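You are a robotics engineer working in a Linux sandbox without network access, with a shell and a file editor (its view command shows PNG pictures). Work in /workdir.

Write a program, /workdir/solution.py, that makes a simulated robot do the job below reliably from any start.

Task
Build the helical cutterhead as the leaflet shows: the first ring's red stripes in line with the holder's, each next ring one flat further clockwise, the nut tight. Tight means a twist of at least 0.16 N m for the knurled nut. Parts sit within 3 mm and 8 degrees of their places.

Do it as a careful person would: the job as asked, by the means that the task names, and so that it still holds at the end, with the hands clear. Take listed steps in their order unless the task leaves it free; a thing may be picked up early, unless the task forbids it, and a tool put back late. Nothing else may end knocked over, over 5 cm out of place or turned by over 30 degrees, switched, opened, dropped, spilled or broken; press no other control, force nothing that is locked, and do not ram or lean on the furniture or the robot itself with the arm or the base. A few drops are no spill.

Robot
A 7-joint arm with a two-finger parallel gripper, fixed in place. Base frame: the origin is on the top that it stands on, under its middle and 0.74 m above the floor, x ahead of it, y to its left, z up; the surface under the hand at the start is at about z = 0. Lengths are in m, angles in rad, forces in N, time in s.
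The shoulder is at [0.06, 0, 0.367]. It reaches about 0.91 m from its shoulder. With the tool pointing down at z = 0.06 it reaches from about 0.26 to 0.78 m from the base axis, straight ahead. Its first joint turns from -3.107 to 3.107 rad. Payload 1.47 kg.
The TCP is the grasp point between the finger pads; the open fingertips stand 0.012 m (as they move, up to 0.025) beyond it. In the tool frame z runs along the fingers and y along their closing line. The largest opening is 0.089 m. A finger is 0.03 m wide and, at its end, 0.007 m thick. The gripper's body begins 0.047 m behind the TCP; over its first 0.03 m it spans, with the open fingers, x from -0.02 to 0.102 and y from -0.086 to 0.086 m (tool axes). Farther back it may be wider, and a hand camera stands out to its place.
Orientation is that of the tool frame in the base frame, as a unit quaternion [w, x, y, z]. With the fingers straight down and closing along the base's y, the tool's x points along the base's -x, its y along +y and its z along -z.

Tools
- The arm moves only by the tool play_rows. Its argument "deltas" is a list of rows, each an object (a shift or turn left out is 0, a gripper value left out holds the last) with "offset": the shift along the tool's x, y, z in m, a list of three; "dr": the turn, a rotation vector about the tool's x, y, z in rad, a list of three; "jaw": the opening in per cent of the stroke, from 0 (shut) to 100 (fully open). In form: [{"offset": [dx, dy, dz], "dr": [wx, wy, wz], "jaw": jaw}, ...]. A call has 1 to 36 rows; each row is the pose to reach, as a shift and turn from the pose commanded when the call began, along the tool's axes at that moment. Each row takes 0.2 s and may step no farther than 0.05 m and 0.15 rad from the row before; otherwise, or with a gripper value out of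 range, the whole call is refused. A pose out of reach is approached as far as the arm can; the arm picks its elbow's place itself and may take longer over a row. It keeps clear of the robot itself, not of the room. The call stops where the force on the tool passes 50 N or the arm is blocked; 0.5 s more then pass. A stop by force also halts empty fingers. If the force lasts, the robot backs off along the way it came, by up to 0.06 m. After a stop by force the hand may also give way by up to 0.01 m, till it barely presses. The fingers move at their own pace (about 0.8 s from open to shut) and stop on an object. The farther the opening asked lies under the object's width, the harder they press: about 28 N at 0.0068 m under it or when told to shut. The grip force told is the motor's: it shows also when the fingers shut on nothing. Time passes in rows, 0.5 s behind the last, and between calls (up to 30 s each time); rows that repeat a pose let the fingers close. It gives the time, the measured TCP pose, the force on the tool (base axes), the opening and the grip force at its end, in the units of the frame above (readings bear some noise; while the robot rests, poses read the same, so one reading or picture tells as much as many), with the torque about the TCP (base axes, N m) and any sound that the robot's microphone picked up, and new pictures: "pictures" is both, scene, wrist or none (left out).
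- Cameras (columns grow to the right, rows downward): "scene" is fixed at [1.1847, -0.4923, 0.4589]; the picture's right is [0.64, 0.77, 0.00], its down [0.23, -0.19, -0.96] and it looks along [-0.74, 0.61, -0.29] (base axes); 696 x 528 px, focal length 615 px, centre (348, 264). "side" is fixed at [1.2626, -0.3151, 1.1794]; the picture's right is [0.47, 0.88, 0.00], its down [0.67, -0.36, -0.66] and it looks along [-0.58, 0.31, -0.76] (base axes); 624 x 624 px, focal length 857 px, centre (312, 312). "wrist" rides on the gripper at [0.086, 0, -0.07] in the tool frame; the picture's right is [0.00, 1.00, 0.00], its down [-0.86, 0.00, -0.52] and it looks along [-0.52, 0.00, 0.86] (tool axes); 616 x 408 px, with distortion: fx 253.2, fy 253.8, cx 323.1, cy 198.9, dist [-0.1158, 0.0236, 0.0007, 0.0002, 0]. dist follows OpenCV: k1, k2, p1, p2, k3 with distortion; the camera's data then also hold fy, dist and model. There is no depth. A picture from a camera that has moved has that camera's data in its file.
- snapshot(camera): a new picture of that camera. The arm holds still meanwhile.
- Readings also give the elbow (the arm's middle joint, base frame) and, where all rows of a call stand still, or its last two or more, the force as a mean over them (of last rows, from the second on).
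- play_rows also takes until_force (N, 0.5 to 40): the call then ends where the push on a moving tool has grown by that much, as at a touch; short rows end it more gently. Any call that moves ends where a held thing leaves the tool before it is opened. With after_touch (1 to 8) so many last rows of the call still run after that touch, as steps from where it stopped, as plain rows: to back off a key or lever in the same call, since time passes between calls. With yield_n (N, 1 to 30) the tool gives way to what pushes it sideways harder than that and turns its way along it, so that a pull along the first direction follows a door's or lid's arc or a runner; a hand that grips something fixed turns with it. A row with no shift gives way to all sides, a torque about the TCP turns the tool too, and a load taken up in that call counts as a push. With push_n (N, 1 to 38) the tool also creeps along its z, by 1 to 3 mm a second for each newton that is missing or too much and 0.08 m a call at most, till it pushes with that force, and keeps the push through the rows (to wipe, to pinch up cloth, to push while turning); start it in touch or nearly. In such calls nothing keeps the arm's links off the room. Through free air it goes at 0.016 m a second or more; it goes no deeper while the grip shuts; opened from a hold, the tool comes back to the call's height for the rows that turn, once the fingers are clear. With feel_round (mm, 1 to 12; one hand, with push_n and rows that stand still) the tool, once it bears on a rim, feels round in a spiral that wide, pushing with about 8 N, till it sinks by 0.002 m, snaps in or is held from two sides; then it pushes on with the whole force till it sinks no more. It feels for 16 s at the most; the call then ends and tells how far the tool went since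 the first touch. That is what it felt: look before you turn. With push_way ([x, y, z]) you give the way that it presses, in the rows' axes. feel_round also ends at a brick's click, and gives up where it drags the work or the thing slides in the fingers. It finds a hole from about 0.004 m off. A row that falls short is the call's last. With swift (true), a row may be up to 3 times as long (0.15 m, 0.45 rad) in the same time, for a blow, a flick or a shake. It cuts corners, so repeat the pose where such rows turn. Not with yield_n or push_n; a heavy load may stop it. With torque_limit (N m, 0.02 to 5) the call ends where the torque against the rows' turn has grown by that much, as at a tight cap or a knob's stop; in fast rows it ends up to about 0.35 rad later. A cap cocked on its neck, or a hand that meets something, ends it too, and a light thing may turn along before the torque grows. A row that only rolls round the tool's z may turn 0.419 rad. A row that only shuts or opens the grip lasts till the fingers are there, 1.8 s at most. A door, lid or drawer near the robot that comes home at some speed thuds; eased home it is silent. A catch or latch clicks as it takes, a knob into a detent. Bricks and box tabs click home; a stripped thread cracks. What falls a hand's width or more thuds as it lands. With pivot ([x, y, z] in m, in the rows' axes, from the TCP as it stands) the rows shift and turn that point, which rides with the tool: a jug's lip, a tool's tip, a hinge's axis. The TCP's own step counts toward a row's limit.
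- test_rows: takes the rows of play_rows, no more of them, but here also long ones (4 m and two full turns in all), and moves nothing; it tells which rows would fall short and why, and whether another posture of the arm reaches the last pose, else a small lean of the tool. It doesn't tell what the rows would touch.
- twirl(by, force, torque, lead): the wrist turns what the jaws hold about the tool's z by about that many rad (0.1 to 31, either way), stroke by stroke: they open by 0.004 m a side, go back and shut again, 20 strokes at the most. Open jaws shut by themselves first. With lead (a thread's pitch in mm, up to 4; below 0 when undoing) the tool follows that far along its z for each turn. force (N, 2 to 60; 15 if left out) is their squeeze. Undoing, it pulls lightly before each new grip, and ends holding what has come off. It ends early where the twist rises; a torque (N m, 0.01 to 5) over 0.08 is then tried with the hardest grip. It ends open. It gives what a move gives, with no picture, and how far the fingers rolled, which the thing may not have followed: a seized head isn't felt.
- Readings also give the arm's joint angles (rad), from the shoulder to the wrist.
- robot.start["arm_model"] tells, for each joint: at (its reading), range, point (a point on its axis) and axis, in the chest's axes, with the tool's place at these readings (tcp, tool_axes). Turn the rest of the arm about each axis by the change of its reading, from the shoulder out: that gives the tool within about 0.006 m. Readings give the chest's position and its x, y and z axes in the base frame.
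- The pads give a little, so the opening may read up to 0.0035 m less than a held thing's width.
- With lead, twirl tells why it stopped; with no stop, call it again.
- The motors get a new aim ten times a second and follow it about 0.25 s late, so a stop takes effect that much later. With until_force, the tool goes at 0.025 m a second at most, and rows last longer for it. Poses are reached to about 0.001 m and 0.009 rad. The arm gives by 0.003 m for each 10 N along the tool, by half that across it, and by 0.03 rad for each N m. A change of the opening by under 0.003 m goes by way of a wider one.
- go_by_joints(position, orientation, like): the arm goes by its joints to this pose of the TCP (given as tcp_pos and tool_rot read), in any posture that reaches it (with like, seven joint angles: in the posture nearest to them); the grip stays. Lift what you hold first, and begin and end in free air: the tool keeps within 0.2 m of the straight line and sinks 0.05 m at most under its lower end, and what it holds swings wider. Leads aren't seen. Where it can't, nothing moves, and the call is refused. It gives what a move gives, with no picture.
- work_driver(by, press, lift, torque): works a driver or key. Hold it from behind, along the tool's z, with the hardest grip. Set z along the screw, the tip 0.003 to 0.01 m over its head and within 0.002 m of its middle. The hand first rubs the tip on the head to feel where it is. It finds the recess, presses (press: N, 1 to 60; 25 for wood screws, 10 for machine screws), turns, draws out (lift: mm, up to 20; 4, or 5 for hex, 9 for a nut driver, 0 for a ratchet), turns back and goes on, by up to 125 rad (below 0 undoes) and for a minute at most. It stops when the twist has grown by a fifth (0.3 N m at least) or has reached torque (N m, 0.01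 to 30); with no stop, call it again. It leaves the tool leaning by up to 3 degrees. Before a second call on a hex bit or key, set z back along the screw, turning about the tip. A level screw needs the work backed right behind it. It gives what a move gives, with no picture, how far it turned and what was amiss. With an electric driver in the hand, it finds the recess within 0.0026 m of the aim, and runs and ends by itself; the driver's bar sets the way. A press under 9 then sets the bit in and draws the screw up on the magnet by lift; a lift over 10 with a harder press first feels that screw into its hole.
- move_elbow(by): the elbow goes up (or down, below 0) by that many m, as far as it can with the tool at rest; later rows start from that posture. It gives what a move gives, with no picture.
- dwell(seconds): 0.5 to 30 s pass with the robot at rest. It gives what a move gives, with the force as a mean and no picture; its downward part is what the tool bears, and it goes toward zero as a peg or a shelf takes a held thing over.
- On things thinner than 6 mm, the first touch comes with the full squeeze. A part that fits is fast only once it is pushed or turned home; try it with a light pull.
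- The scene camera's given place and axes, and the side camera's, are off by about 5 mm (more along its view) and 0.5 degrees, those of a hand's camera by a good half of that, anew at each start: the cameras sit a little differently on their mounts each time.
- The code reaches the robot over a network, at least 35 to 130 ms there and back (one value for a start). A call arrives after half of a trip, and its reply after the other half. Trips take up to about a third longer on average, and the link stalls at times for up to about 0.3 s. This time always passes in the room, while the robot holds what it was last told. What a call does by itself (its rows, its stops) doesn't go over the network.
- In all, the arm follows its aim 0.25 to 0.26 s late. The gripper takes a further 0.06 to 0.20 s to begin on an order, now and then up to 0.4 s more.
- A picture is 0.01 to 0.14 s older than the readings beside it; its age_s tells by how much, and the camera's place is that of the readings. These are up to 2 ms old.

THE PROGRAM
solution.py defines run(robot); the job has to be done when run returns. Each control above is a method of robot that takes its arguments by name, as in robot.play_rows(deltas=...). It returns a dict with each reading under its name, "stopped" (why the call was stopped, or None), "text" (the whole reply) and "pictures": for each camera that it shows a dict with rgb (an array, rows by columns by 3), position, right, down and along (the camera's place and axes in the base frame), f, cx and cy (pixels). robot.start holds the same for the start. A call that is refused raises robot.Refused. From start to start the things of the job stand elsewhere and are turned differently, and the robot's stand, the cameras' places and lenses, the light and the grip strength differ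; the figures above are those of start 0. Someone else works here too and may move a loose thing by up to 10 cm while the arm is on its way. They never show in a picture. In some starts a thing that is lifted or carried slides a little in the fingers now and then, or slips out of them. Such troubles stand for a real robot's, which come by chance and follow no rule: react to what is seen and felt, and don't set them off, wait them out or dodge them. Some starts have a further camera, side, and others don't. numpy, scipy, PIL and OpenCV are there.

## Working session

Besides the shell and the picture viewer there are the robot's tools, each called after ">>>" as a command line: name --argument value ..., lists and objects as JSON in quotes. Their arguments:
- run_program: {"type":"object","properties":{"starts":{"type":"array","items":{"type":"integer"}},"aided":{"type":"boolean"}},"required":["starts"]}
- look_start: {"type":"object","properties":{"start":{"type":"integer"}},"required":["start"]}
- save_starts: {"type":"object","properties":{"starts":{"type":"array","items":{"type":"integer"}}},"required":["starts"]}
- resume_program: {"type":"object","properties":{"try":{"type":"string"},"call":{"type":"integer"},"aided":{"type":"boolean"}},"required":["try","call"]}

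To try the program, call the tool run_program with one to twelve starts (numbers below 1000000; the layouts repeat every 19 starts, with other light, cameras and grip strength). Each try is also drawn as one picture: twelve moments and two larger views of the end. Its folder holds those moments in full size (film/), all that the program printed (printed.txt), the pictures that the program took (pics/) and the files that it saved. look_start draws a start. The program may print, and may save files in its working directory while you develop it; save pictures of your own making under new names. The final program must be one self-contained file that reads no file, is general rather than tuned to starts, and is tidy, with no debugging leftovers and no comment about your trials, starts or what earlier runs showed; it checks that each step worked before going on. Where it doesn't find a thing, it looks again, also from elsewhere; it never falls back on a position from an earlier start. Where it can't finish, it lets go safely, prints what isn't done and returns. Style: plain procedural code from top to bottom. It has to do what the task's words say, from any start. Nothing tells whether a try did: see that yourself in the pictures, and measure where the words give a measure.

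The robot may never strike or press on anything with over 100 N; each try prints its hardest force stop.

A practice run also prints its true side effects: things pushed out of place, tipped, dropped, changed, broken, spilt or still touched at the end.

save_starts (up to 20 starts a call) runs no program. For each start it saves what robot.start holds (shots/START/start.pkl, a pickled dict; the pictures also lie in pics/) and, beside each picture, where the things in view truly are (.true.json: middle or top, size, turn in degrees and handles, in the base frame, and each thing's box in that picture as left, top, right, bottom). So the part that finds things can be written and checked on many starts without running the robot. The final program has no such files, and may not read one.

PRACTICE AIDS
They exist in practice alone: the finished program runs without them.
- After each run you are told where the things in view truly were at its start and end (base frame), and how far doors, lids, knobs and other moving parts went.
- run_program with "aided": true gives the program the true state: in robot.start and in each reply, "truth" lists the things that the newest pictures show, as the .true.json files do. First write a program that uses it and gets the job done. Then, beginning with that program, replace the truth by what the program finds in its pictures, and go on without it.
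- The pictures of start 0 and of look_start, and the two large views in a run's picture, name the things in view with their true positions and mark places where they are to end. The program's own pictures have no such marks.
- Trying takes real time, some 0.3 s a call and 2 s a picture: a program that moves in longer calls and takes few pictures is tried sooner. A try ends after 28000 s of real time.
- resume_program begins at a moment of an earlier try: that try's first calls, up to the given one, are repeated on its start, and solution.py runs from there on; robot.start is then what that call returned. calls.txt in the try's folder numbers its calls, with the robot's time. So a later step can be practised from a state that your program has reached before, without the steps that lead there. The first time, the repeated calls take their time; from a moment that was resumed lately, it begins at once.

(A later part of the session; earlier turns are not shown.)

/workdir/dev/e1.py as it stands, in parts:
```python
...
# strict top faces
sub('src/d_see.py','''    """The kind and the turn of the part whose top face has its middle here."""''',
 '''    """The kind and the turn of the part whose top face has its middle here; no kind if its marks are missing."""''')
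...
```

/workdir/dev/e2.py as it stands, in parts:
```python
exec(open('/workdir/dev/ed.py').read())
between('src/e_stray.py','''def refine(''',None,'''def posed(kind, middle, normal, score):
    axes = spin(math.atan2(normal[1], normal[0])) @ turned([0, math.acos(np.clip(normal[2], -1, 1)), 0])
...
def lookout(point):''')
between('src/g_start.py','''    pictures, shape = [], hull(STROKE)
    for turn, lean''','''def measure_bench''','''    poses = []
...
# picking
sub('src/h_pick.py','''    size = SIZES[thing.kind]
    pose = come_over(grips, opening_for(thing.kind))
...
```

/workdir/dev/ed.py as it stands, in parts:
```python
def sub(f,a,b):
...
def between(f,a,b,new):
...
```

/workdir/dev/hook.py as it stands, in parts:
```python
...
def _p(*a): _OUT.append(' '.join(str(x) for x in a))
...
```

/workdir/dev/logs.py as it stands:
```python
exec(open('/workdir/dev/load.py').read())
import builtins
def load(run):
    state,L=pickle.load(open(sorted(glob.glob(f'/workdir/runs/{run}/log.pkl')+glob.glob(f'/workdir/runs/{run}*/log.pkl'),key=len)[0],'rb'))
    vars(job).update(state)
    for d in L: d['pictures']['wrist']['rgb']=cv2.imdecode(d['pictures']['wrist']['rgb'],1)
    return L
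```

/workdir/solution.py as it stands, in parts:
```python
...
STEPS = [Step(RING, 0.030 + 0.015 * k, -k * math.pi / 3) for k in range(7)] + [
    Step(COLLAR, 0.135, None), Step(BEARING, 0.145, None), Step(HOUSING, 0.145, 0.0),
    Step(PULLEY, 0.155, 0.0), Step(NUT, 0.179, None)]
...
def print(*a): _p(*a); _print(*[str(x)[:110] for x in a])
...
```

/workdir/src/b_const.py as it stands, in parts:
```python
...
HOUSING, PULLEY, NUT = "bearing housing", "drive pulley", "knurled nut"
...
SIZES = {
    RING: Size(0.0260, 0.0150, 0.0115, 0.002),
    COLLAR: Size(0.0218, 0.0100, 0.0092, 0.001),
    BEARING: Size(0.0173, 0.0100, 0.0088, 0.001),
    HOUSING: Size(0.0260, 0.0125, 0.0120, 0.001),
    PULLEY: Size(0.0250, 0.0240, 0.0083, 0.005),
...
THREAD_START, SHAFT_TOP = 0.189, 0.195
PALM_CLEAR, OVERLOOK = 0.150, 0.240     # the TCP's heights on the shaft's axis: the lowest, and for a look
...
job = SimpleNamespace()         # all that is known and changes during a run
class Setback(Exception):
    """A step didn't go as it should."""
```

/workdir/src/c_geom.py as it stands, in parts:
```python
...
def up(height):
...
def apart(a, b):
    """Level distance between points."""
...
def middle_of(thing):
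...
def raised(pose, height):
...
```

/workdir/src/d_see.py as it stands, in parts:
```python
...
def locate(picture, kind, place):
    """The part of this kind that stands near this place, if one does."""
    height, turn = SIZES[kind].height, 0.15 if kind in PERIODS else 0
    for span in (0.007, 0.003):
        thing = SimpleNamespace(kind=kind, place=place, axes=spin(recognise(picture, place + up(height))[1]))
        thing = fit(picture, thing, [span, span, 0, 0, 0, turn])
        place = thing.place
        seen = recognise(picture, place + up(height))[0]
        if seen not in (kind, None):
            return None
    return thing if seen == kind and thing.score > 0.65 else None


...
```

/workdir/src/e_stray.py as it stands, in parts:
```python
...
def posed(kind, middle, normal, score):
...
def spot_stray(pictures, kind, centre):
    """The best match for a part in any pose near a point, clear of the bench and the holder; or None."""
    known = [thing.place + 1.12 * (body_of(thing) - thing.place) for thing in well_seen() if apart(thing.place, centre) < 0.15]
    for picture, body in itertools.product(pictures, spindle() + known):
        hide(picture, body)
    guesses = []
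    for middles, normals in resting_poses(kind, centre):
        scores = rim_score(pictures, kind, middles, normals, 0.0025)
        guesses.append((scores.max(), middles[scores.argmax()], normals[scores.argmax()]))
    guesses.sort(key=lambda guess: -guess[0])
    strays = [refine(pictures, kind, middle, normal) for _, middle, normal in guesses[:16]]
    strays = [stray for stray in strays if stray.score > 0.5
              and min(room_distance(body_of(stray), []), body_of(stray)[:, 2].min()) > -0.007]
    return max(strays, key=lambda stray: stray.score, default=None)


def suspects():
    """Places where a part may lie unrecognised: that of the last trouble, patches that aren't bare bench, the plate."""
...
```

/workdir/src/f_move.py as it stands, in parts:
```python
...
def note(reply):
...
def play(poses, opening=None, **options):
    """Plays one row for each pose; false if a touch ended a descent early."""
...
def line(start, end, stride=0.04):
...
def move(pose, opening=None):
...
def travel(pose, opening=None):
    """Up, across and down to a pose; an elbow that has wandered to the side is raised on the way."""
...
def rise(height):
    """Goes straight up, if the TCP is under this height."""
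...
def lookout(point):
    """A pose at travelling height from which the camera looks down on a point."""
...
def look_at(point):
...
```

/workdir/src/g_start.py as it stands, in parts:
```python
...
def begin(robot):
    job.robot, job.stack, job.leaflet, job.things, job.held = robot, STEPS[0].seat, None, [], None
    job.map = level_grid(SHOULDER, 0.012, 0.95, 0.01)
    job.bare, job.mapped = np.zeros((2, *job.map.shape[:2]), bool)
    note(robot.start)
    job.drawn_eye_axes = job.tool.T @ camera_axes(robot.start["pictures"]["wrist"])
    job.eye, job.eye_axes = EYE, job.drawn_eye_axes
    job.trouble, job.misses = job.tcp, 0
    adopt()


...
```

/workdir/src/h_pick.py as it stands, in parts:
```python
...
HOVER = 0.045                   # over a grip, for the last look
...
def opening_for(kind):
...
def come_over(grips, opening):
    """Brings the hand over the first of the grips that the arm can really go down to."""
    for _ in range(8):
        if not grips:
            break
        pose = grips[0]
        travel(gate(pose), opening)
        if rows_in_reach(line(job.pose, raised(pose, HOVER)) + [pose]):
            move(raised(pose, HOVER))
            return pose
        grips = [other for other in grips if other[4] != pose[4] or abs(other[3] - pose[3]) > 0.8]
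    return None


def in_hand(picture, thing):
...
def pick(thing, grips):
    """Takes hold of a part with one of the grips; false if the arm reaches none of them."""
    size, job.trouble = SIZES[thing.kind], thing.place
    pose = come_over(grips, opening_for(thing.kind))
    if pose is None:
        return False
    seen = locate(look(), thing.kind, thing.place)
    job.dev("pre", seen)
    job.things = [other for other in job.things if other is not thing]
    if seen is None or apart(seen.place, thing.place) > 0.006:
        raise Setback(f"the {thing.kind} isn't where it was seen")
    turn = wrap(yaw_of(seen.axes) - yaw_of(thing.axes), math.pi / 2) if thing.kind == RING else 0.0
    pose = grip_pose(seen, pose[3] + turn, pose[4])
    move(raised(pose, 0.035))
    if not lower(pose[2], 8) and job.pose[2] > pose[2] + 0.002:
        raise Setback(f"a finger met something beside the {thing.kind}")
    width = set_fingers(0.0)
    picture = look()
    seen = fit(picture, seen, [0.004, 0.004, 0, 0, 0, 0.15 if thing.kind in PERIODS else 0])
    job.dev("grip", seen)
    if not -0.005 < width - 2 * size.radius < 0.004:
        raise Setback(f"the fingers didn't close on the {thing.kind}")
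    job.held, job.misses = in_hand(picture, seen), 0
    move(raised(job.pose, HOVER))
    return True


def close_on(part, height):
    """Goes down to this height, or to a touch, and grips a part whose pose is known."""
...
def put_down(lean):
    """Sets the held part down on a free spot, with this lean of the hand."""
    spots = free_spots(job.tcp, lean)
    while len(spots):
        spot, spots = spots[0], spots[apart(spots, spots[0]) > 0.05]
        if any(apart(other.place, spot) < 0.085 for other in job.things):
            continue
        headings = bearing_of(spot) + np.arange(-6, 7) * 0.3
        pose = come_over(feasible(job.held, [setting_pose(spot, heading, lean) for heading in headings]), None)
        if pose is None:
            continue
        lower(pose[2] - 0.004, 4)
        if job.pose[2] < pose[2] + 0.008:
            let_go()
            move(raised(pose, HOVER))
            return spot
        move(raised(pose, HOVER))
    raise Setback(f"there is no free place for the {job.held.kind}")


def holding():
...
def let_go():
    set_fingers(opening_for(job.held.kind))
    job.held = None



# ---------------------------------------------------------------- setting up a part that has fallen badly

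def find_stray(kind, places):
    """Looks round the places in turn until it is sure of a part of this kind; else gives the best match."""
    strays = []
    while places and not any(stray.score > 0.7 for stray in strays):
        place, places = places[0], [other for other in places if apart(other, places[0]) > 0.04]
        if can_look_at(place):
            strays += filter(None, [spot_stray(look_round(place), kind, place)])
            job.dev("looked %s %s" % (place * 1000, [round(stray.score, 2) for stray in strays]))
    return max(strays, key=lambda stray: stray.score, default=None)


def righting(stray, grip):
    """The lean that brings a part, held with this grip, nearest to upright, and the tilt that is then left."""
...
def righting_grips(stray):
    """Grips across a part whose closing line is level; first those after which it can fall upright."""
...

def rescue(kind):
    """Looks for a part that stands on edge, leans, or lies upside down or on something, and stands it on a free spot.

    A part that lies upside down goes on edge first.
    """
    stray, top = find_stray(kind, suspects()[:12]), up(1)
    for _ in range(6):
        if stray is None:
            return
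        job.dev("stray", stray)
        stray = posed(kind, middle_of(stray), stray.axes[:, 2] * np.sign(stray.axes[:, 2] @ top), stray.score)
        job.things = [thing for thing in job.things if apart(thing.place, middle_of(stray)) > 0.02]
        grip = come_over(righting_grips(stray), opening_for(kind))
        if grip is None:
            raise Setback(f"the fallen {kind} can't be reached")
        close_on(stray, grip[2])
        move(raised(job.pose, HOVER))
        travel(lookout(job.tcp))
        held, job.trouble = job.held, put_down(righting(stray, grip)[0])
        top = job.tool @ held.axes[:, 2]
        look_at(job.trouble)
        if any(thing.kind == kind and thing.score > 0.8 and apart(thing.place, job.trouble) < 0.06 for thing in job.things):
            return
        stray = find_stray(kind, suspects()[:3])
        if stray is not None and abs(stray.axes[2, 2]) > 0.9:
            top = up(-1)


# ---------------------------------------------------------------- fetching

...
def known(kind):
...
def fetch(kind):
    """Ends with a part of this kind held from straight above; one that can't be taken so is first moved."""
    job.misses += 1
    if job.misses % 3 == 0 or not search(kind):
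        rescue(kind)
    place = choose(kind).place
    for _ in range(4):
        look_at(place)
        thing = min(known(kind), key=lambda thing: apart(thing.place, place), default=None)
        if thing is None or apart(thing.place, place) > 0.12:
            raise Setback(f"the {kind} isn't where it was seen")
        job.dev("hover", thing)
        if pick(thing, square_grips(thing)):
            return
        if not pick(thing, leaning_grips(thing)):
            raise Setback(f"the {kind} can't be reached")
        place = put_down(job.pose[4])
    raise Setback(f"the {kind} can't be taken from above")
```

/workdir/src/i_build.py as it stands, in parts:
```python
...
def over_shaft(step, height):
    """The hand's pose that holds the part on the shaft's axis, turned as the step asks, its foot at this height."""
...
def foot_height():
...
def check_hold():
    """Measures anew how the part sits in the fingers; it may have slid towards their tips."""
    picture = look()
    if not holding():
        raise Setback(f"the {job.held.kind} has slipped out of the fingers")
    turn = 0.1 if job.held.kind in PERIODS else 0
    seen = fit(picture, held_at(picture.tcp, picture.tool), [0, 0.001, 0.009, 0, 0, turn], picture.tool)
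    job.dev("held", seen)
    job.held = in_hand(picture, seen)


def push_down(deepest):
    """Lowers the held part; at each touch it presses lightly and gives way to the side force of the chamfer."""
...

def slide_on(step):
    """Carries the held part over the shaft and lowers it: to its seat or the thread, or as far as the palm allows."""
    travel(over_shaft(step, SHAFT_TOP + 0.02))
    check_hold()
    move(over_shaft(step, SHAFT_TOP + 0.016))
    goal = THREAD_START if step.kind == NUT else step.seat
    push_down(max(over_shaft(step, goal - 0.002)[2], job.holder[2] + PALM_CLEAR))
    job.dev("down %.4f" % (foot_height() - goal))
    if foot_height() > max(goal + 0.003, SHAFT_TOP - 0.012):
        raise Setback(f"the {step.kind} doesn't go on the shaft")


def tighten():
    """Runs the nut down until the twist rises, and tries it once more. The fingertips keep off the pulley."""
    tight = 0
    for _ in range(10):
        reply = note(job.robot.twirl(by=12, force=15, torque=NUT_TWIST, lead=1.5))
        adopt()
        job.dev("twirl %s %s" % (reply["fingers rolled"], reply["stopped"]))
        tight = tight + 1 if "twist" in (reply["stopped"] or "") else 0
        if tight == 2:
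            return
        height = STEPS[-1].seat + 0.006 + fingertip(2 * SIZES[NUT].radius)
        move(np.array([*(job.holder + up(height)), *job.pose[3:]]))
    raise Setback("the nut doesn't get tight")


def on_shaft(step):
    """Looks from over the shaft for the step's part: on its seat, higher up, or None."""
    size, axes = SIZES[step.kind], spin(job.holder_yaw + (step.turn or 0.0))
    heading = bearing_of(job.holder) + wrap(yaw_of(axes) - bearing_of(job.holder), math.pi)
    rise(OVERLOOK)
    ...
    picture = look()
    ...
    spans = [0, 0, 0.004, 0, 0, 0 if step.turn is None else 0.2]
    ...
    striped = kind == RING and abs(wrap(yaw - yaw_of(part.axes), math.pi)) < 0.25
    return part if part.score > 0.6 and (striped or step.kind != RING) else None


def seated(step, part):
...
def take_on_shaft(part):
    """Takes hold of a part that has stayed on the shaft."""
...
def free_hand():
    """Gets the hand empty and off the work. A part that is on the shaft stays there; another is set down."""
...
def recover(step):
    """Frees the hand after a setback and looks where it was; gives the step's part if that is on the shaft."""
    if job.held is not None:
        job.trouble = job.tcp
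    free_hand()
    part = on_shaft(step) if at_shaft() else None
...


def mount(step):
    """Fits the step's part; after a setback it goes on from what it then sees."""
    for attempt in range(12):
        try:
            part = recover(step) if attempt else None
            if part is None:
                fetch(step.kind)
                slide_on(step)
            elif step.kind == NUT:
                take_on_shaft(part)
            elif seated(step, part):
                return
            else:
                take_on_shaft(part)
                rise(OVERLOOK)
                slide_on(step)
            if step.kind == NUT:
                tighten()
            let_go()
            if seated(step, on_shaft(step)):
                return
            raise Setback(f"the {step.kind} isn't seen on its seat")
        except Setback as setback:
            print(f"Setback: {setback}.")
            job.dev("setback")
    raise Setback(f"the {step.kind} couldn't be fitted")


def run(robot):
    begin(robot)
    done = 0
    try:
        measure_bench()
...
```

```bash
cd /workdir && grep -h -A8 "held knurled" runs/016*/dev.txt | cut -c1-170 | head -70; grep -h "Setback" runs/01[346]*/dev.txt | sort | uniq -c | sort -rn | cut -c1-200
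```

```text
[358 558s] held knurled nut [480.8 189.8 215.1] yaw 14 score 0.90 rel -0.00 lean 0.00 err [-0.2 -0.2  0.6] tilt 0
[363 564s] press 0.0019 push [-0.3 -0.3  0.5] F [ 0.  -0.6 -0.5] w 0.0297
[365 566s] down -0.0001 F [ 0.1 -0.8  2.5] w 0.0297
[366 606s] twirl 12.008 None F [ 0.1 -0.4  0.2] w 0.0448
[368 655s] twirl 12.008 None F [0.6 0.6 0.1] w 0.0448
[370 704s] twirl 12.008 None F [ 1.1  0.  -0.3] w 0.0448
   [372 730s] twirl: the twist at the wrist rose to the torque asked for
[372 730s] twirl 2.985 the twist at the wrist rose to the torque asked for F [ 0.  -0.6 -0.6] w 0.0448
   [374 742s] twirl: the twist at the wrist rose to the torque asked for
--
[350 550s] held knurled nut [480.5 339.7 214.2] yaw 18 score 0.96 rel -0.00 lean 0.00 err [ 0.5 -0.3 -0.3] tilt 0
[355 556s] press 0.0014 push [-0.7 -0.9  3.2] F [-0.3 -0.8  2.5] w 0.0298
[355 556s] down -0.0006 F [-0.3 -0.8  2.5] w 0.0298
[356 597s] twirl 12.008 None F [ 0.  -0.1  0.5] w 0.0453
[358 647s] twirl 12.008 None F [0.6 0.2 0.6] w 0.0448
[360 697s] twirl 12.008 None F [ 0.4 -0.3  0.4] w 0.0448
   [362 713s] twirl: the twist at the wrist rose to the torque asked for
[362 713s] twirl 1.117 the twist at the wrist rose to the torque asked for F [ 0.4 -0.1  0. ] w 0.0448
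   [364 733s] twirl: the twist at the wrist rose to the torque asked for
--
[398 626s] held knurled nut [380.5 342.4 215.1] yaw 17 score 0.90 rel 0.00 lean 0.00 err [-0.6  0.4 -0.4] tilt 0
[403 632s] press 0.0010 push [-2.6 -1.2  1.1] F [-3.  -0.9 -0.5] w 0.0302
[405 633s] down -0.0010 F [-3.2 -0.3  2.9] w 0.0302
[406 673s] twirl 12.008 None F [-1.1  0.5 -0.3] w 0.0449
[408 723s] twirl 12.008 None F [1.  1.1 0.2] w 0.0449
[410 772s] twirl 12.008 None F [ 0.3 -0.7 -0.2] w 0.0449
   [412 796s] twirl: the twist at the wrist rose to the torque asked for
[412 796s] twirl 1.501 the twist at the wrist rose to the torque asked for F [-1.   0.1 -0.1] w 0.0449
   [414 809s] twirl: the twist at the wrist rose to the torque asked for
--
[329 508s] held knurled nut [432.7 339.1 214.7] yaw 12 score 0.96 rel -0.00 lean 0.00 err [-0.3  0.1 -0.8] tilt 0
[334 514s] press 0.0010 push [-2.7 -2.6  4.7] F [-3.9 -2.9  3.7] w 0.0296
[336 515s] down -0.0009 F [ 2.5 -1.2  1. ] w 0.0296
[337 557s] twirl 12.008 None F [-0.7  0.6  0.1] w 0.0446
[339 606s] twirl 12.008 None F [ 0.1 -0.8  0.2] w 0.0446
[341 655s] twirl 12.008 None F [ 0.2 -0.1 -0.5] w 0.0446
   [343 679s] twirl: the twist at the wrist rose to the torque asked for
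[343 679s] twirl 1.536 the twist at the wrist rose to the torque asked for F [ 0.6 -0.2  0.2] w 0.0452
   [345 692s] twirl: the twist at the wrist rose to the torque asked for
--
[408 616s] held knurled nut [502.   21.9 216.6] yaw 33 score 0.87 rel 0.00 lean 0.00 err [-0.  -0.1  0.1] tilt 0
[411 620s] down -0.0007 F [-1.3 -1.7  0.9] w 0.0296
[412 660s] twirl 12.008 None F [ 0.2 -1.9  0.9] w 0.0450
[414 709s] twirl 12.008 None F [-0.3  0.5  0. ] w 0.0450
[416 758s] twirl 12.008 None F [0.1 0.  0.2] w 0.0450
   [418 796s] twirl: the twist at the wrist rose to the torque asked for
[418 796s] twirl 6.213 the twist at the wrist rose to the torque asked for F [-0.7 -0.3  0.1] w 0.0450
   [420 811s] twirl: the twist at the wrist rose to the torque asked for
[420 811s] twirl 0.663 the twist at the wrist rose to the torque asked for F [ 0.4 -0.1  0.3] w 0.0450
--
[337 522s] held knurled nut [428.6 340.4 214.4] yaw 13 score 0.94 rel 0.00 lean 0.00 err [-0.4 -0.7 -0.1] tilt 0
[342 527s] press 0.0010 push [-1.6 -0.2  2.8] F [-1.8 -1.5  2. ] w 0.0295
[342 527s] down -0.0010 F [-1.8 -1.5  2. ] w 0.0295
[343 568s] twirl 12.008 None F [0.1 0.2 0.5] w 0.0451
[345 618s] twirl 12.008 None F [ 0.6 -0.4 -0.1] w 0.0451
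[347 668s] twirl 12.008 None F [-0.8  0.   0. ] w 0.0451
   [349 693s] twirl: the twist at the wrist rose to the torque asked for
[349 693s] twirl 1.745 the twist at the wrist rose to the torque asked for F [ 0.3  0.8 -0.7] w 0.0451
   [351 706s] twirl: the twist at the wrist rose to the torque asked for
--
[406 636s] held knurled nut [478.4 189.4 211.9] yaw 4 score 0.85 rel -0.00 lean 0.00 err [ 0.4 -0.7  0.4] tilt 1
[409 640s] down -0.0004 F [ 0.6 -3.   1.1] w 0.0297
[410 680s] twirl 12.008 None F [0.2 0.6 0.1] w 0.0450
[412 730s] twirl 12.008 None F [-0.3 -0.1  0.9] w 0.0450
[414 779s] twirl 12.008 None F [ 0.   0.4 -0.3] w 0.0450
   [416 804s] twirl: the twist at the wrist rose to the torque asked for
[416 804s] twirl 1.78 the twist at the wrist rose to the torque asked for F [-0.6 -1.2 -0.1] w 0.0450
   [418 816s] twirl: the twist at the wrist rose to the torque asked for
[418 816s] twirl 0.017 the twist at the wrist rose to the torque asked for F [ 0.2  1.4 -0.6] w 0.0450
--
     13 Setback: the knurled nut isn't where it was seen.
      8 Setback: the drive pulley isn't seen on its seat.
      5 Setback: the cutter ring isn't where it was seen.
      5 Setback: stopped in row 9: the held thing left the tool; the commanded pose is now the measured one.
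      2 Setback: the cutter ring can't be reached.
      2 Setback: stopped in row 3: the held thing left the tool; the commanded pose is now the measured one.
      2 Setback: stopped in row 2: the held thing left the tool; the commanded pose is now the measured one.
      2 Setback: stopped in row 15: the held thing left the tool; the commanded pose is now the measured one.
      2 Setback: stopped in row 12: the held thing left the tool; the commanded pose is now the measured one.
      1 Setback: the fingers didn't close on the knurled nut.
      1 Setback: stopped in row 8: the held thing left the tool; the commanded pose is now the measured one.
      1 Setback: stopped in row 7: the held thing left the tool; the commanded pose is now the measured one.
      1 Setback: stopped in row 5: the held thing left the tool; the commanded pose is now the measured one.
      1 Setback: stopped in row 14: the held thing left the tool; the commanded pose is now the measured one.
      1 Setback: stopped in row 13: the held thing left the tool; the commanded pose is now the measured one.
```

```bash
cd /workdir && cat > dev/t24.py <<'E'
import pickle,glob,sys,numpy as np
for f in sorted(sum([glob.glob('/workdir/runs/%s*/log.pkl'%a) for a in sys.argv[1:]],[])):
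    s,L=pickle.load(open(f,'rb')); out=[]
    for d in L:
        for t in d.get('truth',[]):
            if t['name']=='drive pulley' and np.hypot(*(np.array(t['centre'][:2])-s['holder'][:2]))<0.005 and t['centre'][2]<0.2:
                out.append('%ds:%.0f/%.1f'%(d['time_s'],(t['yaw']-np.degrees(s['holder_yaw'])+180)%360-180,t['centre'][2]*1000))
    print(f.split('/')[-2],' '.join(out))
E
python3 dev/t24.py 013 014 016 020; sed -n 295,315p runs/013_start17/calls.txt | cut -c1-250; diff <(sed -n '/^def push_down/,/^def tighten/p' runs/013_start17/solution.py) <(sed -n '/^def push_down/,/^def tighten/p' src/i_build.py)
```

```text
013_start17 484s:0/167.0 487s:0/167.0 499s:0/167.0 502s:0/167.0 513s:0/167.0 517s:0/167.0 528s:0/167.0 532s:0/167.0 543s:0/167.0 547s:0/167.0 558s:0/167.0 561s:0/167.0 573s:0/167.0 576s:0/167.0 587s:0/167.0 592s:0/167.0 598s:0/167.0 603s:0/167.0 609s:0/167.0 791s:0/167.0
013_start2 585s:-0/167.0 590s:-0/167.0 595s:-0/167.0 600s:-0/167.0 615s:-0/167.0 620s:-0/167.0 625s:-0/167.0 632s:-0/167.0 827s:-0/167.0
013_start3 612s:1/167.0 619s:1/167.0 625s:1/167.0 630s:1/167.0 638s:1/167.0 822s:1/167.0
013_start9 504s:-0/167.0 509s:-0/167.0 513s:-0/167.0 515s:-0/167.0 519s:-0/167.0 521s:-0/167.0 525s:-0/167.0 527s:-0/167.0 534s:-0/167.0 539s:-0/167.0 553s:-0/167.0 559s:-0/167.0 564s:-0/167.0 569s:-0/167.0 751s:-0/167.0
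014_start10 521s:-0/167.0 524s:-0/167.0 529s:-0/167.0 534s:-0/167.0 540s:-0/167.0 729s:-0/167.0
014_start11 480s:1/167.0 484s:1/167.0 490s:1/167.0 495s:1/167.0 503s:1/167.0 689s:1/167.0
014_start4 518s:-0/167.0 521s:-0/167.0 526s:-0/167.0 531s:-0/167.0 538s:-0/167.0 724s:-0/167.0
014_start5 581s:0/167.0 584s:0/167.0 590s:0/167.0 595s:0/167.0 610s:0/167.0 616s:0/167.0 622s:0/167.0 629s:0/167.0 815s:0/167.0
014_start6 550s:-0/167.0 552s:-0/167.0 557s:-0/167.0 562s:-0/167.0 568s:-0/167.0 753s:-0/167.0
014_start7 507s:1/167.0 510s:1/167.0 517s:1/167.0 522s:1/167.0 529s:1/167.0 719s:1/167.0
016_start0 504s:-2/181.0 508s:-2/181.0 535s:-0/167.0 538s:-0/167.0 545s:-0/167.0 551s:-0/167.0 557s:-0/167.0 745s:-0/167.0
016_start1 503s:0/167.0 507s:0/167.0 513s:0/167.0 519s:0/167.0 534s:0/167.0 539s:0/167.0 544s:0/167.0 550s:0/167.0 736s:0/167.0
016_start12 605s:-0/167.0 608s:-0/167.0 613s:-0/167.0 618s:-0/167.0 625s:-0/167.0 812s:-0/167.0
016_start13 463s:1/167.0 466s:1/167.0 473s:1/167.0 478s:1/167.0 492s:1/167.0 497s:1/167.0 502s:1/167.0 508s:1/167.0 695s:1/167.0
016_start14 593s:1/167.0 600s:1/167.0 604s:1/167.0 609s:1/167.0 616s:1/167.0 814s:1/167.0
016_start15 501s:1/167.0 504s:1/167.0 510s:1/167.0 515s:1/167.0 521s:1/167.0 709s:1/167.0
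016_start16 616s:-0/167.0 619s:-0/167.0 625s:-0/167.0 630s:-0/167.0 636s:-0/167.0 820s:-0/167.0
016_start18 560s:1/167.0 563s:1/167.0 569s:1/167.0 575s:1/167.0 586s:1/167.0 590s:1/167.0 596s:1/167.0 601s:1/167.0 603s:1/167.0 609s:1/167.0 614s:1/167.0 617s:1/167.0 622s:1/167.0 628s:1/167.0 633s:1/167.0 635s:1/167.0 641s:1/167.0 646s:1/167.0 648s:1/167.0 654s:1/167.0 659s:1/167.0 661s:1/167.0 667s:1/167.0 672s:1/167.0 674s:1/167.0 679s:1/167.0 685s:1/167.0 687s:1/167.0 692s:1/167.0 697s:1/167.0 699s:1/167.0 704s:1/167.0 710s:1/167.0 712s:1/167.0 717s:1/167.0 723s:1/167.0 725s:1/167.0 730s:1/167.0
016_start8 521s:0/167.0 525s:0/167.0 530s:0/167.0 535s:0/167.0 541s:0/167.0 733s:0/167.0
020_start1 
020_start11 1744s:-0/167.0 1747s:-0/167.0 1752s:-0/167.0 1757s:-0/167.0 1768s:-0/167.0 1770s:-0/167.0 1773s:-0/167.0 1777s:-0/167.0 1782s:-0/167.0 1786s:-0/167.0 1790s:-0/167.0 1794s:-0/167.0 1799s:-0/167.0 1803s:-0/167.0 1814s:-0/167.0 1817s:-0/167.0 1828s:-0/167.0 1839s:-0/167.0 1855s:-0/167.0 1860s:-0/167.0 1866s:-0/167.0 1874s:-0/167.0 1877s:-0/167.0 1908s:-0/167.0 1911s:-0/167.0 1917s:-0/167.0 1922s:-0/167.0 1928s:-0/167.0 2119s:-0/167.0
020_start17 
020_start18 1167s:0/167.0 1172s:0/167.0 1177s:0/167.0 1182s:0/167.0 1197s:0/167.0 1229s:0/167.0 1231s:0/167.0 1236s:0/167.0 1241s:0/167.0 1248s:0/167.0 1278s:0/167.0 1280s:0/167.0 1286s:0/167.0 1291s:0/167.0 1298s:0/167.0 1327s:0/167.0 1329s:0/167.0 1335s:0/167.0 1340s:0/167.0 1347s:0/167.0 1376s:0/167.0 1378s:0/167.0 1384s:0/167.0 1389s:0/167.0 1391s:0/167.0 1396s:0/167.0 1401s:0/167.0 1407s:0/167.0 1437s:0/167.0 1439s:0/167.0 1445s:0/167.0 1450s:0/167.0 1459s:0/167.0 1488s:0/167.0 1490s:0/167.0 1495s:0/167.0 1500s:0/167.0 1502s:0/167.0 1508s:0/167.0 1513s:0/167.0 1517s:0/167.0 1523s:0/167.0 1528s:0/167.0 1534s:0/167.0 1537s:0/167.0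 1567s:0/167.0 1569s:0/167.0 1574s:0/167.0 1579s:0/167.0 1586s:0/167.0 2076s:-12/167.0 2566s:-12/167.0
020_start7 1377s:-0/167.0 1380s:-0/167.0 1387s:-0/167.0 1391s:-0/167.0 1408s:-0/167.0 1441s:-0/167.0 1443s:-0/167.0 1448s:-0/167.0 1454s:-0/167.0 1457s:-0/167.0 1462s:-0/167.0 1468s:-0/167.0 1472s:-0/167.0 1477s:-0/167.0 1482s:-0/167.0 1487s:-0/167.0 1491s:-0/167.0 1518s:-0/167.0 1520s:-0/167.0 1525s:-0/167.0 1530s:-0/167.0 1535s:-0/167.0 2024s:-12/167.0 2512s:-12/167.0 3003s:-12/167.0 3491s:-12/167.0 3985s:-12/167.0 4474s:-12/167.0 4961s:-12/167.0 5453s:-12/167.0
020_start9 
295 464.5 s play_rows
296 466.2 s play_rows
297 466.9 s play_rows
298 468.1 s play_rows
299 473.1 s play_rows
300 474.0 s play_rows
301 475.1 s play_rows
302 475.9 s play_rows
303 476.7 s play_rows
304 477.6 s play_rows
305 480.2 s play_rows
306 481.8 s play_rows
307 482.8 s play_rows
308 483.6 s play_rows
309 484.3 s play_rows
310 485.3 s play_rows
311 486.1 s play_rows
312 486.9 s play_rows
313 487.6 s play_rows
314 488.7 s play_rows
315 491.6 s play_rows
18c18,21
<     """Lowers the held part over the shaft: to its seat, to the thread's start, or as far as the palm allows."""
---
>     """Carries the held part over the shaft and lowers it: to its seat or the thread, or as far as the palm allows."""
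>     travel(over_shaft(step, SHAFT_TOP + 0.02))
>     check_hold()
>     move(over_shaft(step, SHAFT_TOP + 0.016))
```

```bash
cd /workdir && grep -B14 -A16 -m1 "seat drive pulley" runs/016_start0/dev.txt | cut -c1-190; grep -h "\] down" runs/01[346]*/dev.txt | awk '{print $4}' | sort -n | awk '{a[NR]=$1} END{for(i=1;i<=NR;i++) printf "%s ",a[i]}' | fold -w 200 | head -20
```

```text
[260 429s] down 0.0006 F [-3.   0.1  4.7] w 0.0519
[264 433s] seat bearing housing [480.1 190.  146.3] yaw -4 score 0.85 rel 0.28 lean 0.00 err [-0.9  0.   1.3] tilt 0
[266 437s] hover drive pulley [796.   52.2   0.5] yaw -35 score 0.99 rel -0.00 lean 0.46 err [0.  0.2 0.5] tilt 0 yaw 0.0
[270 443s] pre drive pulley [795.5  52.    0.5] yaw -34 score 0.97 rel 0.00 lean 0.15 err [-0.5 -0.   0.5] tilt 0 yaw 1.1
[274 448s] grip drive pulley [795.5  51.4   0.5] yaw -35 score 0.90 rel 0.00 lean 0.15 err [-0.5 -0.6  0.5] tilt 0 yaw -0.1
[283 462s] hover drive pulley [670.4  50.3   0.5] yaw -34 score 1.00 rel -0.00 lean 0.26 err [0.4 0.3 0.5] tilt 0 yaw 0.1
[287 468s] pre drive pulley [670.1  49.6   0.5] yaw -34 score 0.97 rel 0.02 lean 0.00 err [ 0.1 -0.4  0.5] tilt 0 yaw 0.1
[291 473s] grip drive pulley [669.5  49.3   0.5] yaw -34 score 0.93 rel 0.02 lean 0.00 err [-0.5 -0.7  0.5] tilt 0 yaw -0.5
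[295 479s] held drive pulley [480.7 190.1 215.2] yaw 0 score 0.96 rel 0.28 lean 0.00 err [-0.3 -1.   0.2] tilt 0 yaw 0.3
[300 486s] press 0.0194 push [ 0.5  0.4 -0.3] F [-0.4  0.5 -1.4] w 0.0492
[304 490s] press 0.0154 push [-4.  -1.7  8.9] F [-4.3 -2.1  8.6] w 0.0492
[308 495s] press 0.0155 push [-0.5  0.6  6.2] F [-0.3  0.7  6. ] w 0.0492
[312 499s] press 0.0155 push [ 0.2 -0.7  7.8] F [ 0.3 -0.3  8.2] w 0.0492
[313 500s] down 0.0135 F [ 2.7  0.4 -0.9] w 0.0492
[317 505s] seat drive pulley [480.1 190.  169.1] yaw -1 score 0.65 rel -0.42 lean 0.00 err [-0.9  0.   0.1] tilt 6 yaw 0.6
Setback: the drive pulley isn't seen on its seat.
[317 505s] setback F [ 0.  -0.2  0.4] w 0.0611
[322 509s] seat drive pulley [480.1 190.  168.7] yaw -2 score 0.65 rel -0.42 lean 0.00 err [-0.9  0.  -0.3] tilt 6 yaw -0.4
[329 518s] held drive pulley [481.3 189.1 214.5] yaw 2 score 0.65 rel -0.38 lean 0.00 err [-0.8  0.1 -0.5] tilt 5 yaw 1.2
[334 526s] press 0.0100 push [-3.7 -2.4  3.7] F [-2.2 -2.3  3.3] w 0.0494
[338 530s] press 0.0054 push [-0.1  0.3 -0. ] F [-0.5  0.4 -0.7] w 0.0494
[340 532s] down -0.0000 F [-1.4 -0.3  3.2] w 0.0494
[344 535s] seat drive pulley [480.1 190.  156.5] yaw 0 score 0.90 rel -0.42 lean 0.00 err [0.1 0.  1.5] tilt 0 yaw 0.0
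[346 539s] hover knurled nut [706.8 159.7   0.5] yaw 0 score 1.00 rel 0.00 lean 0.28 err [-0.2 -0.3  0. ] tilt 0
[350 546s] pre knurled nut [706.3 159.3   0.5] yaw 0 score 0.97 rel -0.07 lean 0.00 err [-0.7 -0.7  0. ] tilt 0
[354 551s] grip knurled nut [706.5 158.9   0.5] yaw 0 score 0.90 rel -0.07 lean 0.00 err [-0.5 -0.1  0. ] tilt 0
[358 558s] held knurled nut [480.8 189.8 215.1] yaw 14 score 0.90 rel -0.00 lean 0.00 err [-0.2 -0.2  0.6] tilt 0
[363 564s] press 0.0019 push [-0.3 -0.3  0.5] F [ 0.  -0.6 -0.5] w 0.0297
[365 566s] down -0.0001 F [ 0.1 -0.8  2.5] w 0.0297
[366 606s] twirl 12.008 None F [ 0.1 -0.4  0.2] w 0.0448
[368 655s] twirl 12.008 None F [0.6 0.6 0.1] w 0.0448
-0.0010 -0.0010 -0.0009 -0.0009 -0.0009 -0.0008 -0.0007 -0.0007 -0.0007 -0.0007 -0.0006 -0.0006 -0.0006 -0.0005 -0.0005 -0.0005 -0.0005 -0.0005 -0.0004 -0.0004 -0.0004 -0.0004 -0.0004 -0.0003 -0.0003 
-0.0003 -0.0003 -0.0003 -0.0003 -0.0003 -0.0002 -0.0002 -0.0002 -0.0002 -0.0002 -0.0001 -0.0001 -0.0001 -0.0001 -0.0001 -0.0001 -0.0001 -0.0001 -0.0001 -0.0001 -0.0001 -0.0001 -0.0001 -0.0001 -0.0001 
-0.0000 -0.0000 -0.0000 -0.0000 -0.0000 -0.0000 -0.0000 -0.0000 -0.0000 0.0000 0.0000 0.0000 0.0000 0.0001 0.0001 0.0001 0.0001 0.0001 0.0001 0.0001 0.0001 0.0002 0.0002 0.0002 0.0002 0.0002 0.0002 0.
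0002 0.0003 0.0003 0.0003 0.0003 0.0004 0.0004 0.0004 0.0004 0.0004 0.0005 0.0005 0.0005 0.0006 0.0006 0.0006 0.0007 0.0007 0.0007 0.0009 0.0010 0.0012 0.0015 0.0029 0.0048 0.0049 0.0049 0.0050 0.0051
 0.0052 0.0053 0.0053 0.0054 0.0055 0.0055 0.0057 0.0057 0.0059 0.0059 0.0063 0.0064 0.0078 0.0135 0.0146 0.0196 0.0196 0.0196 0.0197 0.0199 0.0202 0.0203 0.0205 0.0207 0.0207 0.0212 0.0212 0.0212 0.0
212 0.0214 0.0216 0.0216 0.0220 0.0338 0.0338 0.0346 0.0347 0.0349 0.0351 0.0352 0.0354 0.0356 0.0356 0.0357 0.0357 0.0359 0.0359 0.0359 0.0360 0.0364 0.0366 0.0372 0.0437 0.0495 0.0499 0.0499 0.0501 
0.0501 0.0501 0.0501 0.0502 0.0502 0.0502 0.0504 0.0504 0.0508 0.0509 0.0512 0.0517 0.0519 0.0526 0.0636 0.0641 0.0647 0.0648 0.0649 0.0649 0.0650 0.0651 0.0651 0.0651 0.0655 0.0655 0.0656 0.0658 0.06
59 0.0659 0.0660 0.0661 0.0664 0.0739 0.0750 0.0768 0.0794 0.0795 0.0795 0.0797 0.0800 0.0801 0.0803 0.0804 0.0804 0.0805 0.0806 0.0807 0.0807 0.0809 0.0813 0.0827 0.0916 0.0944 0.0945 0.0946 0.0949 0
.0950 0.0950 0.0951 0.0951 0.0952 0.0952 0.0953 0.0955 0.0955 0.0957 0.0964 0.0967 0.0968 0.0975 
```

```bash
cd /workdir && cp -r src src_bak5 && python3 - <<'E'
import sys; sys.path.insert(0,'dev')
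from ed import *
sub('src/d_see.py',"return thing if seen == kind and thing.score > 0.65 else None","return thing if seen == kind and thing.score > (0.8 if kind == NUT else 0.65) else None")
sub('src/e_stray.py',"if stray.score > 0.5\n","if stray.score > 0.6\n")
sub('src/h_pick.py',"any(stray.score > 0.7 for stray in strays)","any(stray.score > 0.67 for stray in strays)")
sub('src/h_pick.py',"    job.held, job.misses = in_hand(picture, seen), 0\n","    job.held = in_hand(picture, seen)\n")
sub('src/h_pick.py','''            let_go()
            move(raised(pose, HOVER))
            return spot
''','''            let_go()
            job.trouble = spot
            move(raised(pose, HOVER))
            return spot
''')
sub('src/h_pick.py','''    job.held = None



# ---''','''    job.held = None


# ---''')
between('src/h_pick.py','def rescue(kind):','# ---------------------------------------------------------------- fetching','''def stand_up(stray, top):
    """Stands a part on a free spot, with the face up that now points towards top. To turn over, it goes on edge first."""
    for _ in range(6):
        if stray is None:
            return
        job.dev("stray", stray)
        kind, middle = stray.kind, middle_of(stray)
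        stray = posed(kind, middle, stray.axes[:, 2] * np.sign(stray.axes[:, 2] @ top), stray.score)
        job.things = [thing for thing in job.things if apart(thing.place, middle) > 0.02]
        grip = come_over(righting_grips(stray), opening_for(kind))
        if grip is None:
            raise Setback(f"the fallen {kind} can't be reached")
        close_on(stray, grip[2])
        move(raised(job.pose, HOVER))
        travel(lookout(job.tcp))
        held, spot = job.held, put_down(righting(stray, grip)[0])
        top = job.tool @ held.axes[:, 2]
        look_at(spot)
        if any(thing.score > 0.8 and apart(thing.place, spot) < 0.06 for thing in known(kind)):
            return
        stray = find_stray(kind, suspects()[:3])
        if stray is not None and abs(stray.axes[2, 2]) > 0.9:
            top = up(-1)


''')
sub('src/h_pick.py',"        rescue(kind)\n","        stand_up(find_stray(kind, suspects()[:12]), up(1))\n")
sub('src/h_pick.py','''    """Ends with a part of this kind held from straight above; one that can't be taken so is first moved."""''','''    """Ends with a part of this kind held from straight above; one that can't be taken so is first stood up or moved."""''')
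between('src/i_build.py','def slide_on(step):','def tighten','''def slide_on(step):
    """Carries the held part over the shaft and lowers it: to its seat or the thread, or as far as the palm allows."""
    goal = THREAD_START if step.kind == NUT else step.seat
    travel(over_shaft(step, SHAFT_TOP + 0.02))
    for _ in range(3):
        rise(over_shaft(step, SHAFT_TOP + 0.02)[2])
        check_hold()
        move(over_shaft(step, SHAFT_TOP + 0.016))
        deepest = max(over_shaft(step, goal - 0.002)[2], job.holder[2] + PALM_CLEAR)
        push_down(deepest)
        job.dev("down %.4f %.4f" % (foot_height() - goal, job.tcp[2] - deepest))
        if job.tcp[2] < deepest + 0.005:
            return
    if foot_height() > SHAFT_TOP - 0.012:
        raise Setback(f"the {step.kind} doesn't go on the shaft")


def try_thread():
    """The nut must bear on the thread. Upside down, which doesn't show, it slides past it; then it is turned over."""
    if play(line(job.pose, raised(job.pose, -0.005), 0.001), until_force=3):
        rise(OVERLOOK)
        stand_up(posed(NUT, put_down(0.0) + up(SIZES[NUT].height / 2), up(1), 1.0), up(-1))
        raise Setback("the nut didn't take the thread")
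    job.dev("thread %.4f" % (foot_height() - THREAD_START))


''')
sub('src/i_build.py',"    for _ in range(10):\n        reply = note(job.robot.twirl","    for _ in range(8):\n        reply = note(job.robot.twirl")
sub('src/i_build.py',"part.score > 0.6 and","part.score > 0.57 and")
sub('src/i_build.py','''    if job.held is not None:
        job.trouble = job.tcp
    free_hand()''','''    if job.held is not None and not holding():
        job.trouble, job.misses = job.tcp, 0
    free_hand()''')
between('src/i_build.py','def mount(step):','def run(robot)','''def mount(step):
    """Fits the step's part; after a setback it goes on from what it then sees."""
    job.misses = 0
    for attempt in range(16):
        try:
            part = recover(step) if attempt else None
            if part is None:
                fetch(step.kind)
                slide_on(step)
                if step.kind == NUT:
                    try_thread()
            elif step.kind == NUT:
                take_on_shaft(part)
            elif seated(step, part):
                return
            else:
                take_on_shaft(part)
                rise(OVERLOOK)
                slide_on(step)
            if step.kind == NUT:
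                tighten()
            let_go()
            if seated(step, on_shaft(step)):
                return
            raise Setback(f"the {step.kind} isn't seen on its seat")
        except Setback as setback:
            print(f"Setback: {setback}.")
            job.dev("setback")
    raise Setback(f"the {step.kind} couldn't be fitted")


''')
sub('src/g_start.py',"    job.trouble, job.misses = job.tcp, 0\n","    job.trouble = job.tcp\n")
E
diff -r src_bak5 src | grep -c '^[<>]'; python3 dev/t11.py 016_start0 016_start1 016_start12 016_start13 016_start14 016_start18 | tail -12
```

```text
74
miss 016_start18 423 knurled nut
miss 016_start18 431 knurled nut
miss 016_start18 433 knurled nut
miss 016_start18 441 knurled nut
miss 016_start18 443 knurled nut
miss 016_start18 451 knurled nut
miss 016_start18 453 knurled nut
miss 016_start18 461 knurled nut
miss 016_start18 463 knurled nut
miss 016_start18 471 knurled nut
miss 016_start18 473 knurled nut
pictures 162 visible 582 missed 22 false 0 err [0.0006 0.0017] score [0.8554 0.8782 0.9218] 0.60 s/pic
```

```bash
cd /workdir && python3 dev/t11.py 016_start0 016_start1 016_start12 016_start13 016_start14 016_start15 016_start16 016_start8 | tail -12
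cat > dev/sab2.py <<'E'


# ---- deliberate mishap: the nut alone, first turned upside down
STEPS_ALL = STEPS
def tighten():
    raise job.robot.Refused('would tighten now')
_mount = mount
def mount(step):
    if step.kind != NUT: job.stack = 0.03; return
    job.stack = 0.03; job.misses = 0
    for _ in range(6):
        try:
            fetch(NUT)
            stand_up(posed(NUT, put_down(0.0) + up(SIZES[NUT].height / 2), up(1), 1.0), up(-1))
            T = [t for t in job.robot.last['truth'] if t['name'] == NUT]
            _p('FLIPPED', T and T[0]['tilt'])
            if T and T[0]['tilt'] > 170: break
        except Setback as s:
            _p('sab setback', s); recover(step)
    _mount(step)
E
cat src/*.py dev/hook.py dev/sab2.py > solution.py; python3 -c "import ast;ast.parse(open('/workdir/solution.py').read())"; grep -c "def try_thread" solution.py
```

```text
false 016_start15 10 ball bearing 0.003 0.86
miss 016_start15 10 ball bearing
pictures 183 visible 741 missed 1 false 1 err [0.0006 0.0017] score [0.8405 0.8683 0.9128] 0.66 s/pic
1
```

>>> run_program --starts '[1,7,11,18]' --aided true

```text
start 1: the program ran to its end; ended at 316 s after 179 calls; force stops 0; side effects: none; picture: runs/021_start1/film.png
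truly, at the start (base frame, m): cutter ring middle [0.36, 0.257, 0.008], turned 65.0 degrees; cutter ring middle [0.336, 0.172, 0.008], turned 72.0 degrees; cutter ring middle [0.172, 0.235, 0.008], turned 165.0 degrees; cutter ring middle [0.332, 0.348, 0.008], turned 109.0 degrees; cutter ring middle [0.24, 0.341, 0.008], turned 11.0 degrees; cutter ring middle [0.173, 0.454, 0.008], turned -46.0 degrees; cutter ring middle [0.308, 0.436, 0.008], turned -179.0 degrees; end collar middle [0.673, 0.355, 0.005], turned 172.0 degrees; ball bearing middle [0.76, 0.257, 0.005], turned -4.0 degrees; bearing housing middle [0.489, 0.226, 0.007], turned -48.0 degrees; drive pulley middle [0.655, 0.442, 0.012], turned 152.0 degrees; knurled nut middle [0.771, 0.377, 0.007], turned 107.0 degrees
truly, at the end (base frame, m): cutter ring middle [0.36, 0.257, 0.008], turned 65.0 degrees; cutter ring middle [0.336, 0.172, 0.008], turned 72.0 degrees; cutter ring middle [0.172, 0.235, 0.008], turned 165.0 degrees; cutter ring middle [0.332, 0.348, 0.008], turned 109.0 degrees; cutter ring middle [0.24, 0.341, 0.008], turned 11.0 degrees; cutter ring middle [0.173, 0.454, 0.008], turned -46.0 degrees; cutter ring middle [0.308, 0.436, 0.008], turned -179.0 degrees; end collar middle [0.673, 0.355, 0.005], turned 172.0 degrees; ball bearing middle [0.76, 0.257, 0.005], turned -4.0 degrees; bearing housing middle [0.489, 0.226, 0.007], turned -48.0 degrees; drive pulley middle [0.655, 0.442, 0.012], turned 152.0 degrees; knurled nut middle [0.48, 0.34, 0.195], turned 131.0 degrees; leaflet middle [0.504, 0.599, 0.133], turned -1.0 degrees
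Setback: the nut didn't take the thread.
Stopped: would tighten now. Not done: knurled nut.
real 206 s, cpu 23 s, robot 316 s, calls 179

start 7: the program ran to its end; ended at 813 s after 478 calls; force stops 0; side effects: none; picture: runs/021_start7/film.png
truly, at the start (base frame, m): cutter ring middle [0.589, 0.165, 0.008], turned 73.0 degrees; cutter ring middle [0.369, 0.06, 0.008], turned 63.0 degrees; cutter ring middle [0.166, 0.199, 0.008], turned 123.0 degrees; cutter ring middle [0.344, 0.236, 0.008], turned -95.0 degrees; cutter ring middle [0.284, 0.122, 0.008], turned -12.0 degrees; cutter ring middle [0.144, 0.329, 0.008], turned -93.0 degrees; cutter ring middle [0.244, 0.284, 0.008], turned 179.0 degrees; end collar middle [0.713, 0.125, 0.005], turned -36.0 degrees; ball bearing middle [0.455, 0.067, 0.005], turned 105.0 degrees; bearing housing middle [0.653, 0.333, 0.007], turned -45.0 degrees; drive pulley middle [0.764, 0.331, 0.012], turned -163.0 degrees; knurled nut middle [0.54, 0.359, 0.007], turned 29.0 degrees; leaflet middle [0.493, 0.511, 0.133], turned 2.0 degrees
truly, at the end (base frame, m): cutter ring middle [0.589, 0.165, 0.008], turned 73.0 degrees; cutter ring middle [0.369, 0.06, 0.008], turned 63.0 degrees; cutter ring middle [0.166, 0.199, 0.008], turned 123.0 degrees; cutter ring middle [0.344, 0.236, 0.008], turned -95.0 degrees; cutter ring middle [0.284, 0.122, 0.008], turned -12.0 degrees; cutter ring middle [0.144, 0.329, 0.008], turned -93.0 degrees; cutter ring middle [0.244, 0.284, 0.008], turned 179.0 degrees; end collar middle [0.713, 0.125, 0.005], turned -36.0 degrees; ball bearing middle [0.455, 0.067, 0.005], turned 105.0 degrees; bearing housing middle [0.653, 0.333, 0.007], turned -45.0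 degrees; drive pulley middle [0.764, 0.331, 0.012], turned -163.0 degrees; knurled nut middle [0.48, 0.24, 0.195], turned 118.0 degrees; leaflet middle [0.493, 0.511, 0.133], turned 2.0 degrees
Setback: the nut didn't take the thread.
Stopped: would tighten now. Not done: knurled nut.
real 624 s, cpu 63 s, robot 813 s, calls 478

start 11: the program ran to its end; ended at 342 s after 195 calls; force stops 0; side effects: none; picture: runs/021_start11/film.png
truly, at the start (base frame, m): cutter ring middle [0.407, 0.113, 0.008], turned 177.0 degrees; cutter ring middle [0.396, -0.045, 0.008], turned 1.0 degrees; cutter ring middle [0.223, 0.083, 0.008], turned 137.0 degrees; cutter ring middle [0.581, 0.271, 0.008], turned 22.0 degrees; cutter ring middle [0.321, 0.06, 0.008], turned -19.0 degrees; cutter ring middle [0.244, 0.219, 0.008], turned -134.0 degrees; cutter ring middle [0.35, 0.213, 0.008], turned -64.0 degrees; end collar middle [0.706, 0.009, 0.005], turned -20.0 degrees; ball bearing middle [0.729, 0.173, 0.005], turned -105.0 degrees; bearing housing middle [0.576, 0.043, 0.007], turned 166.0 degrees; drive pulley middle [0.779, -0.099, 0.012], turned 19.0 degrees; knurled nut middle [0.684, 0.09, 0.007], turned 5.0 degrees
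truly, at the end (base frame, m): cutter ring middle [0.407, 0.113, 0.008], turned 177.0 degrees; cutter ring middle [0.396, -0.045, 0.008], turned 1.0 degrees; cutter ring middle [0.223, 0.083, 0.008], turned 137.0 degrees; cutter ring middle [0.581, 0.271, 0.008], turned 22.0 degrees; cutter ring middle [0.321, 0.06, 0.008], turned -19.0 degrees; cutter ring middle [0.244, 0.219, 0.008], turned -134.0 degrees; cutter ring middle [0.35, 0.213, 0.008], turned -64.0 degrees; end collar middle [0.706, 0.009, 0.005], turned -20.0 degrees; ball bearing middle [0.729, 0.173, 0.005], turned -105.0 degrees; bearing housing middle [0.576, 0.043, 0.007], turned 166.0 degrees; drive pulley middle [0.779, -0.099, 0.012], turned 19.0 degrees; knurled nut middle [0.53, 0.14, 0.195], turned 108.0 degrees; leaflet middle [0.514, 0.421, 0.133], turned 1.0 degrees
Setback: the nut didn't take the thread.
Stopped: would tighten now. Not done: knurled nut.
real 221 s, cpu 29 s, robot 342 s, calls 195

start 18: the program ran to its end; ended at 346 s after 195 calls; force stops 0; side effects: none; picture: runs/021_start18/film.png
truly, at the start (base frame, m): cutter ring middle [0.559, 0.06, 0.008], turned -166.0 degrees; cutter ring middle [0.357, 0.053, 0.008], turned 25.0 degrees; cutter ring middle [0.206, 0.255, 0.008], turned 156.0 degrees; cutter ring middle [0.444, 0.455, 0.008], turned -165.0 degrees; cutter ring middle [0.257, 0.337, 0.008], turned 2.0 degrees; cutter ring middle [0.12, 0.331, 0.008], turned 62.0 degrees; cutter ring middle [0.344, 0.437, 0.008], turned 180.0 degrees; end collar middle [0.675, 0.028, 0.005], turned -135.0 degrees; ball bearing middle [0.674, 0.349, 0.005], turned 144.0 degrees; bearing housing middle [0.591, 0.261, 0.007], turned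 -34.0 degrees; drive pulley middle [0.737, 0.442, 0.012], turned 91.0 degrees; knurled nut middle [0.681, 0.188, 0.007], turned -150.0 degrees
truly, at the end (base frame, m): cutter ring middle [0.559, 0.06, 0.008], turned -166.0 degrees; cutter ring middle [0.357, 0.053, 0.008], turned 25.0 degrees; cutter ring middle [0.206, 0.255, 0.008], turned 156.0 degrees; cutter ring middle [0.444, 0.455, 0.008], turned -165.0 degrees; cutter ring middle [0.257, 0.337, 0.008], turned 2.0 degrees; cutter ring middle [0.12, 0.331, 0.008], turned 62.0 degrees; cutter ring middle [0.344, 0.437, 0.008], turned 180.0 degrees; end collar middle [0.675, 0.028, 0.005], turned -135.0 degrees; ball bearing middle [0.674, 0.349, 0.005], turned 144.0 degrees; bearing housing middle [0.591, 0.261, 0.007], turned -34.0 degrees; drive pulley middle [0.737, 0.442, 0.012], turned 91.0 degrees; knurled nut middle [0.48, 0.34, 0.195], turned -151.0 degrees; leaflet middle [0.487, 0.621, 0.133], turned 1.0 degrees
Setback: the nut didn't take the thread.
Stopped: would tighten now. Not done: knurled nut.
real 223 s, cpu 28 s, robot 346 s, calls 195
```

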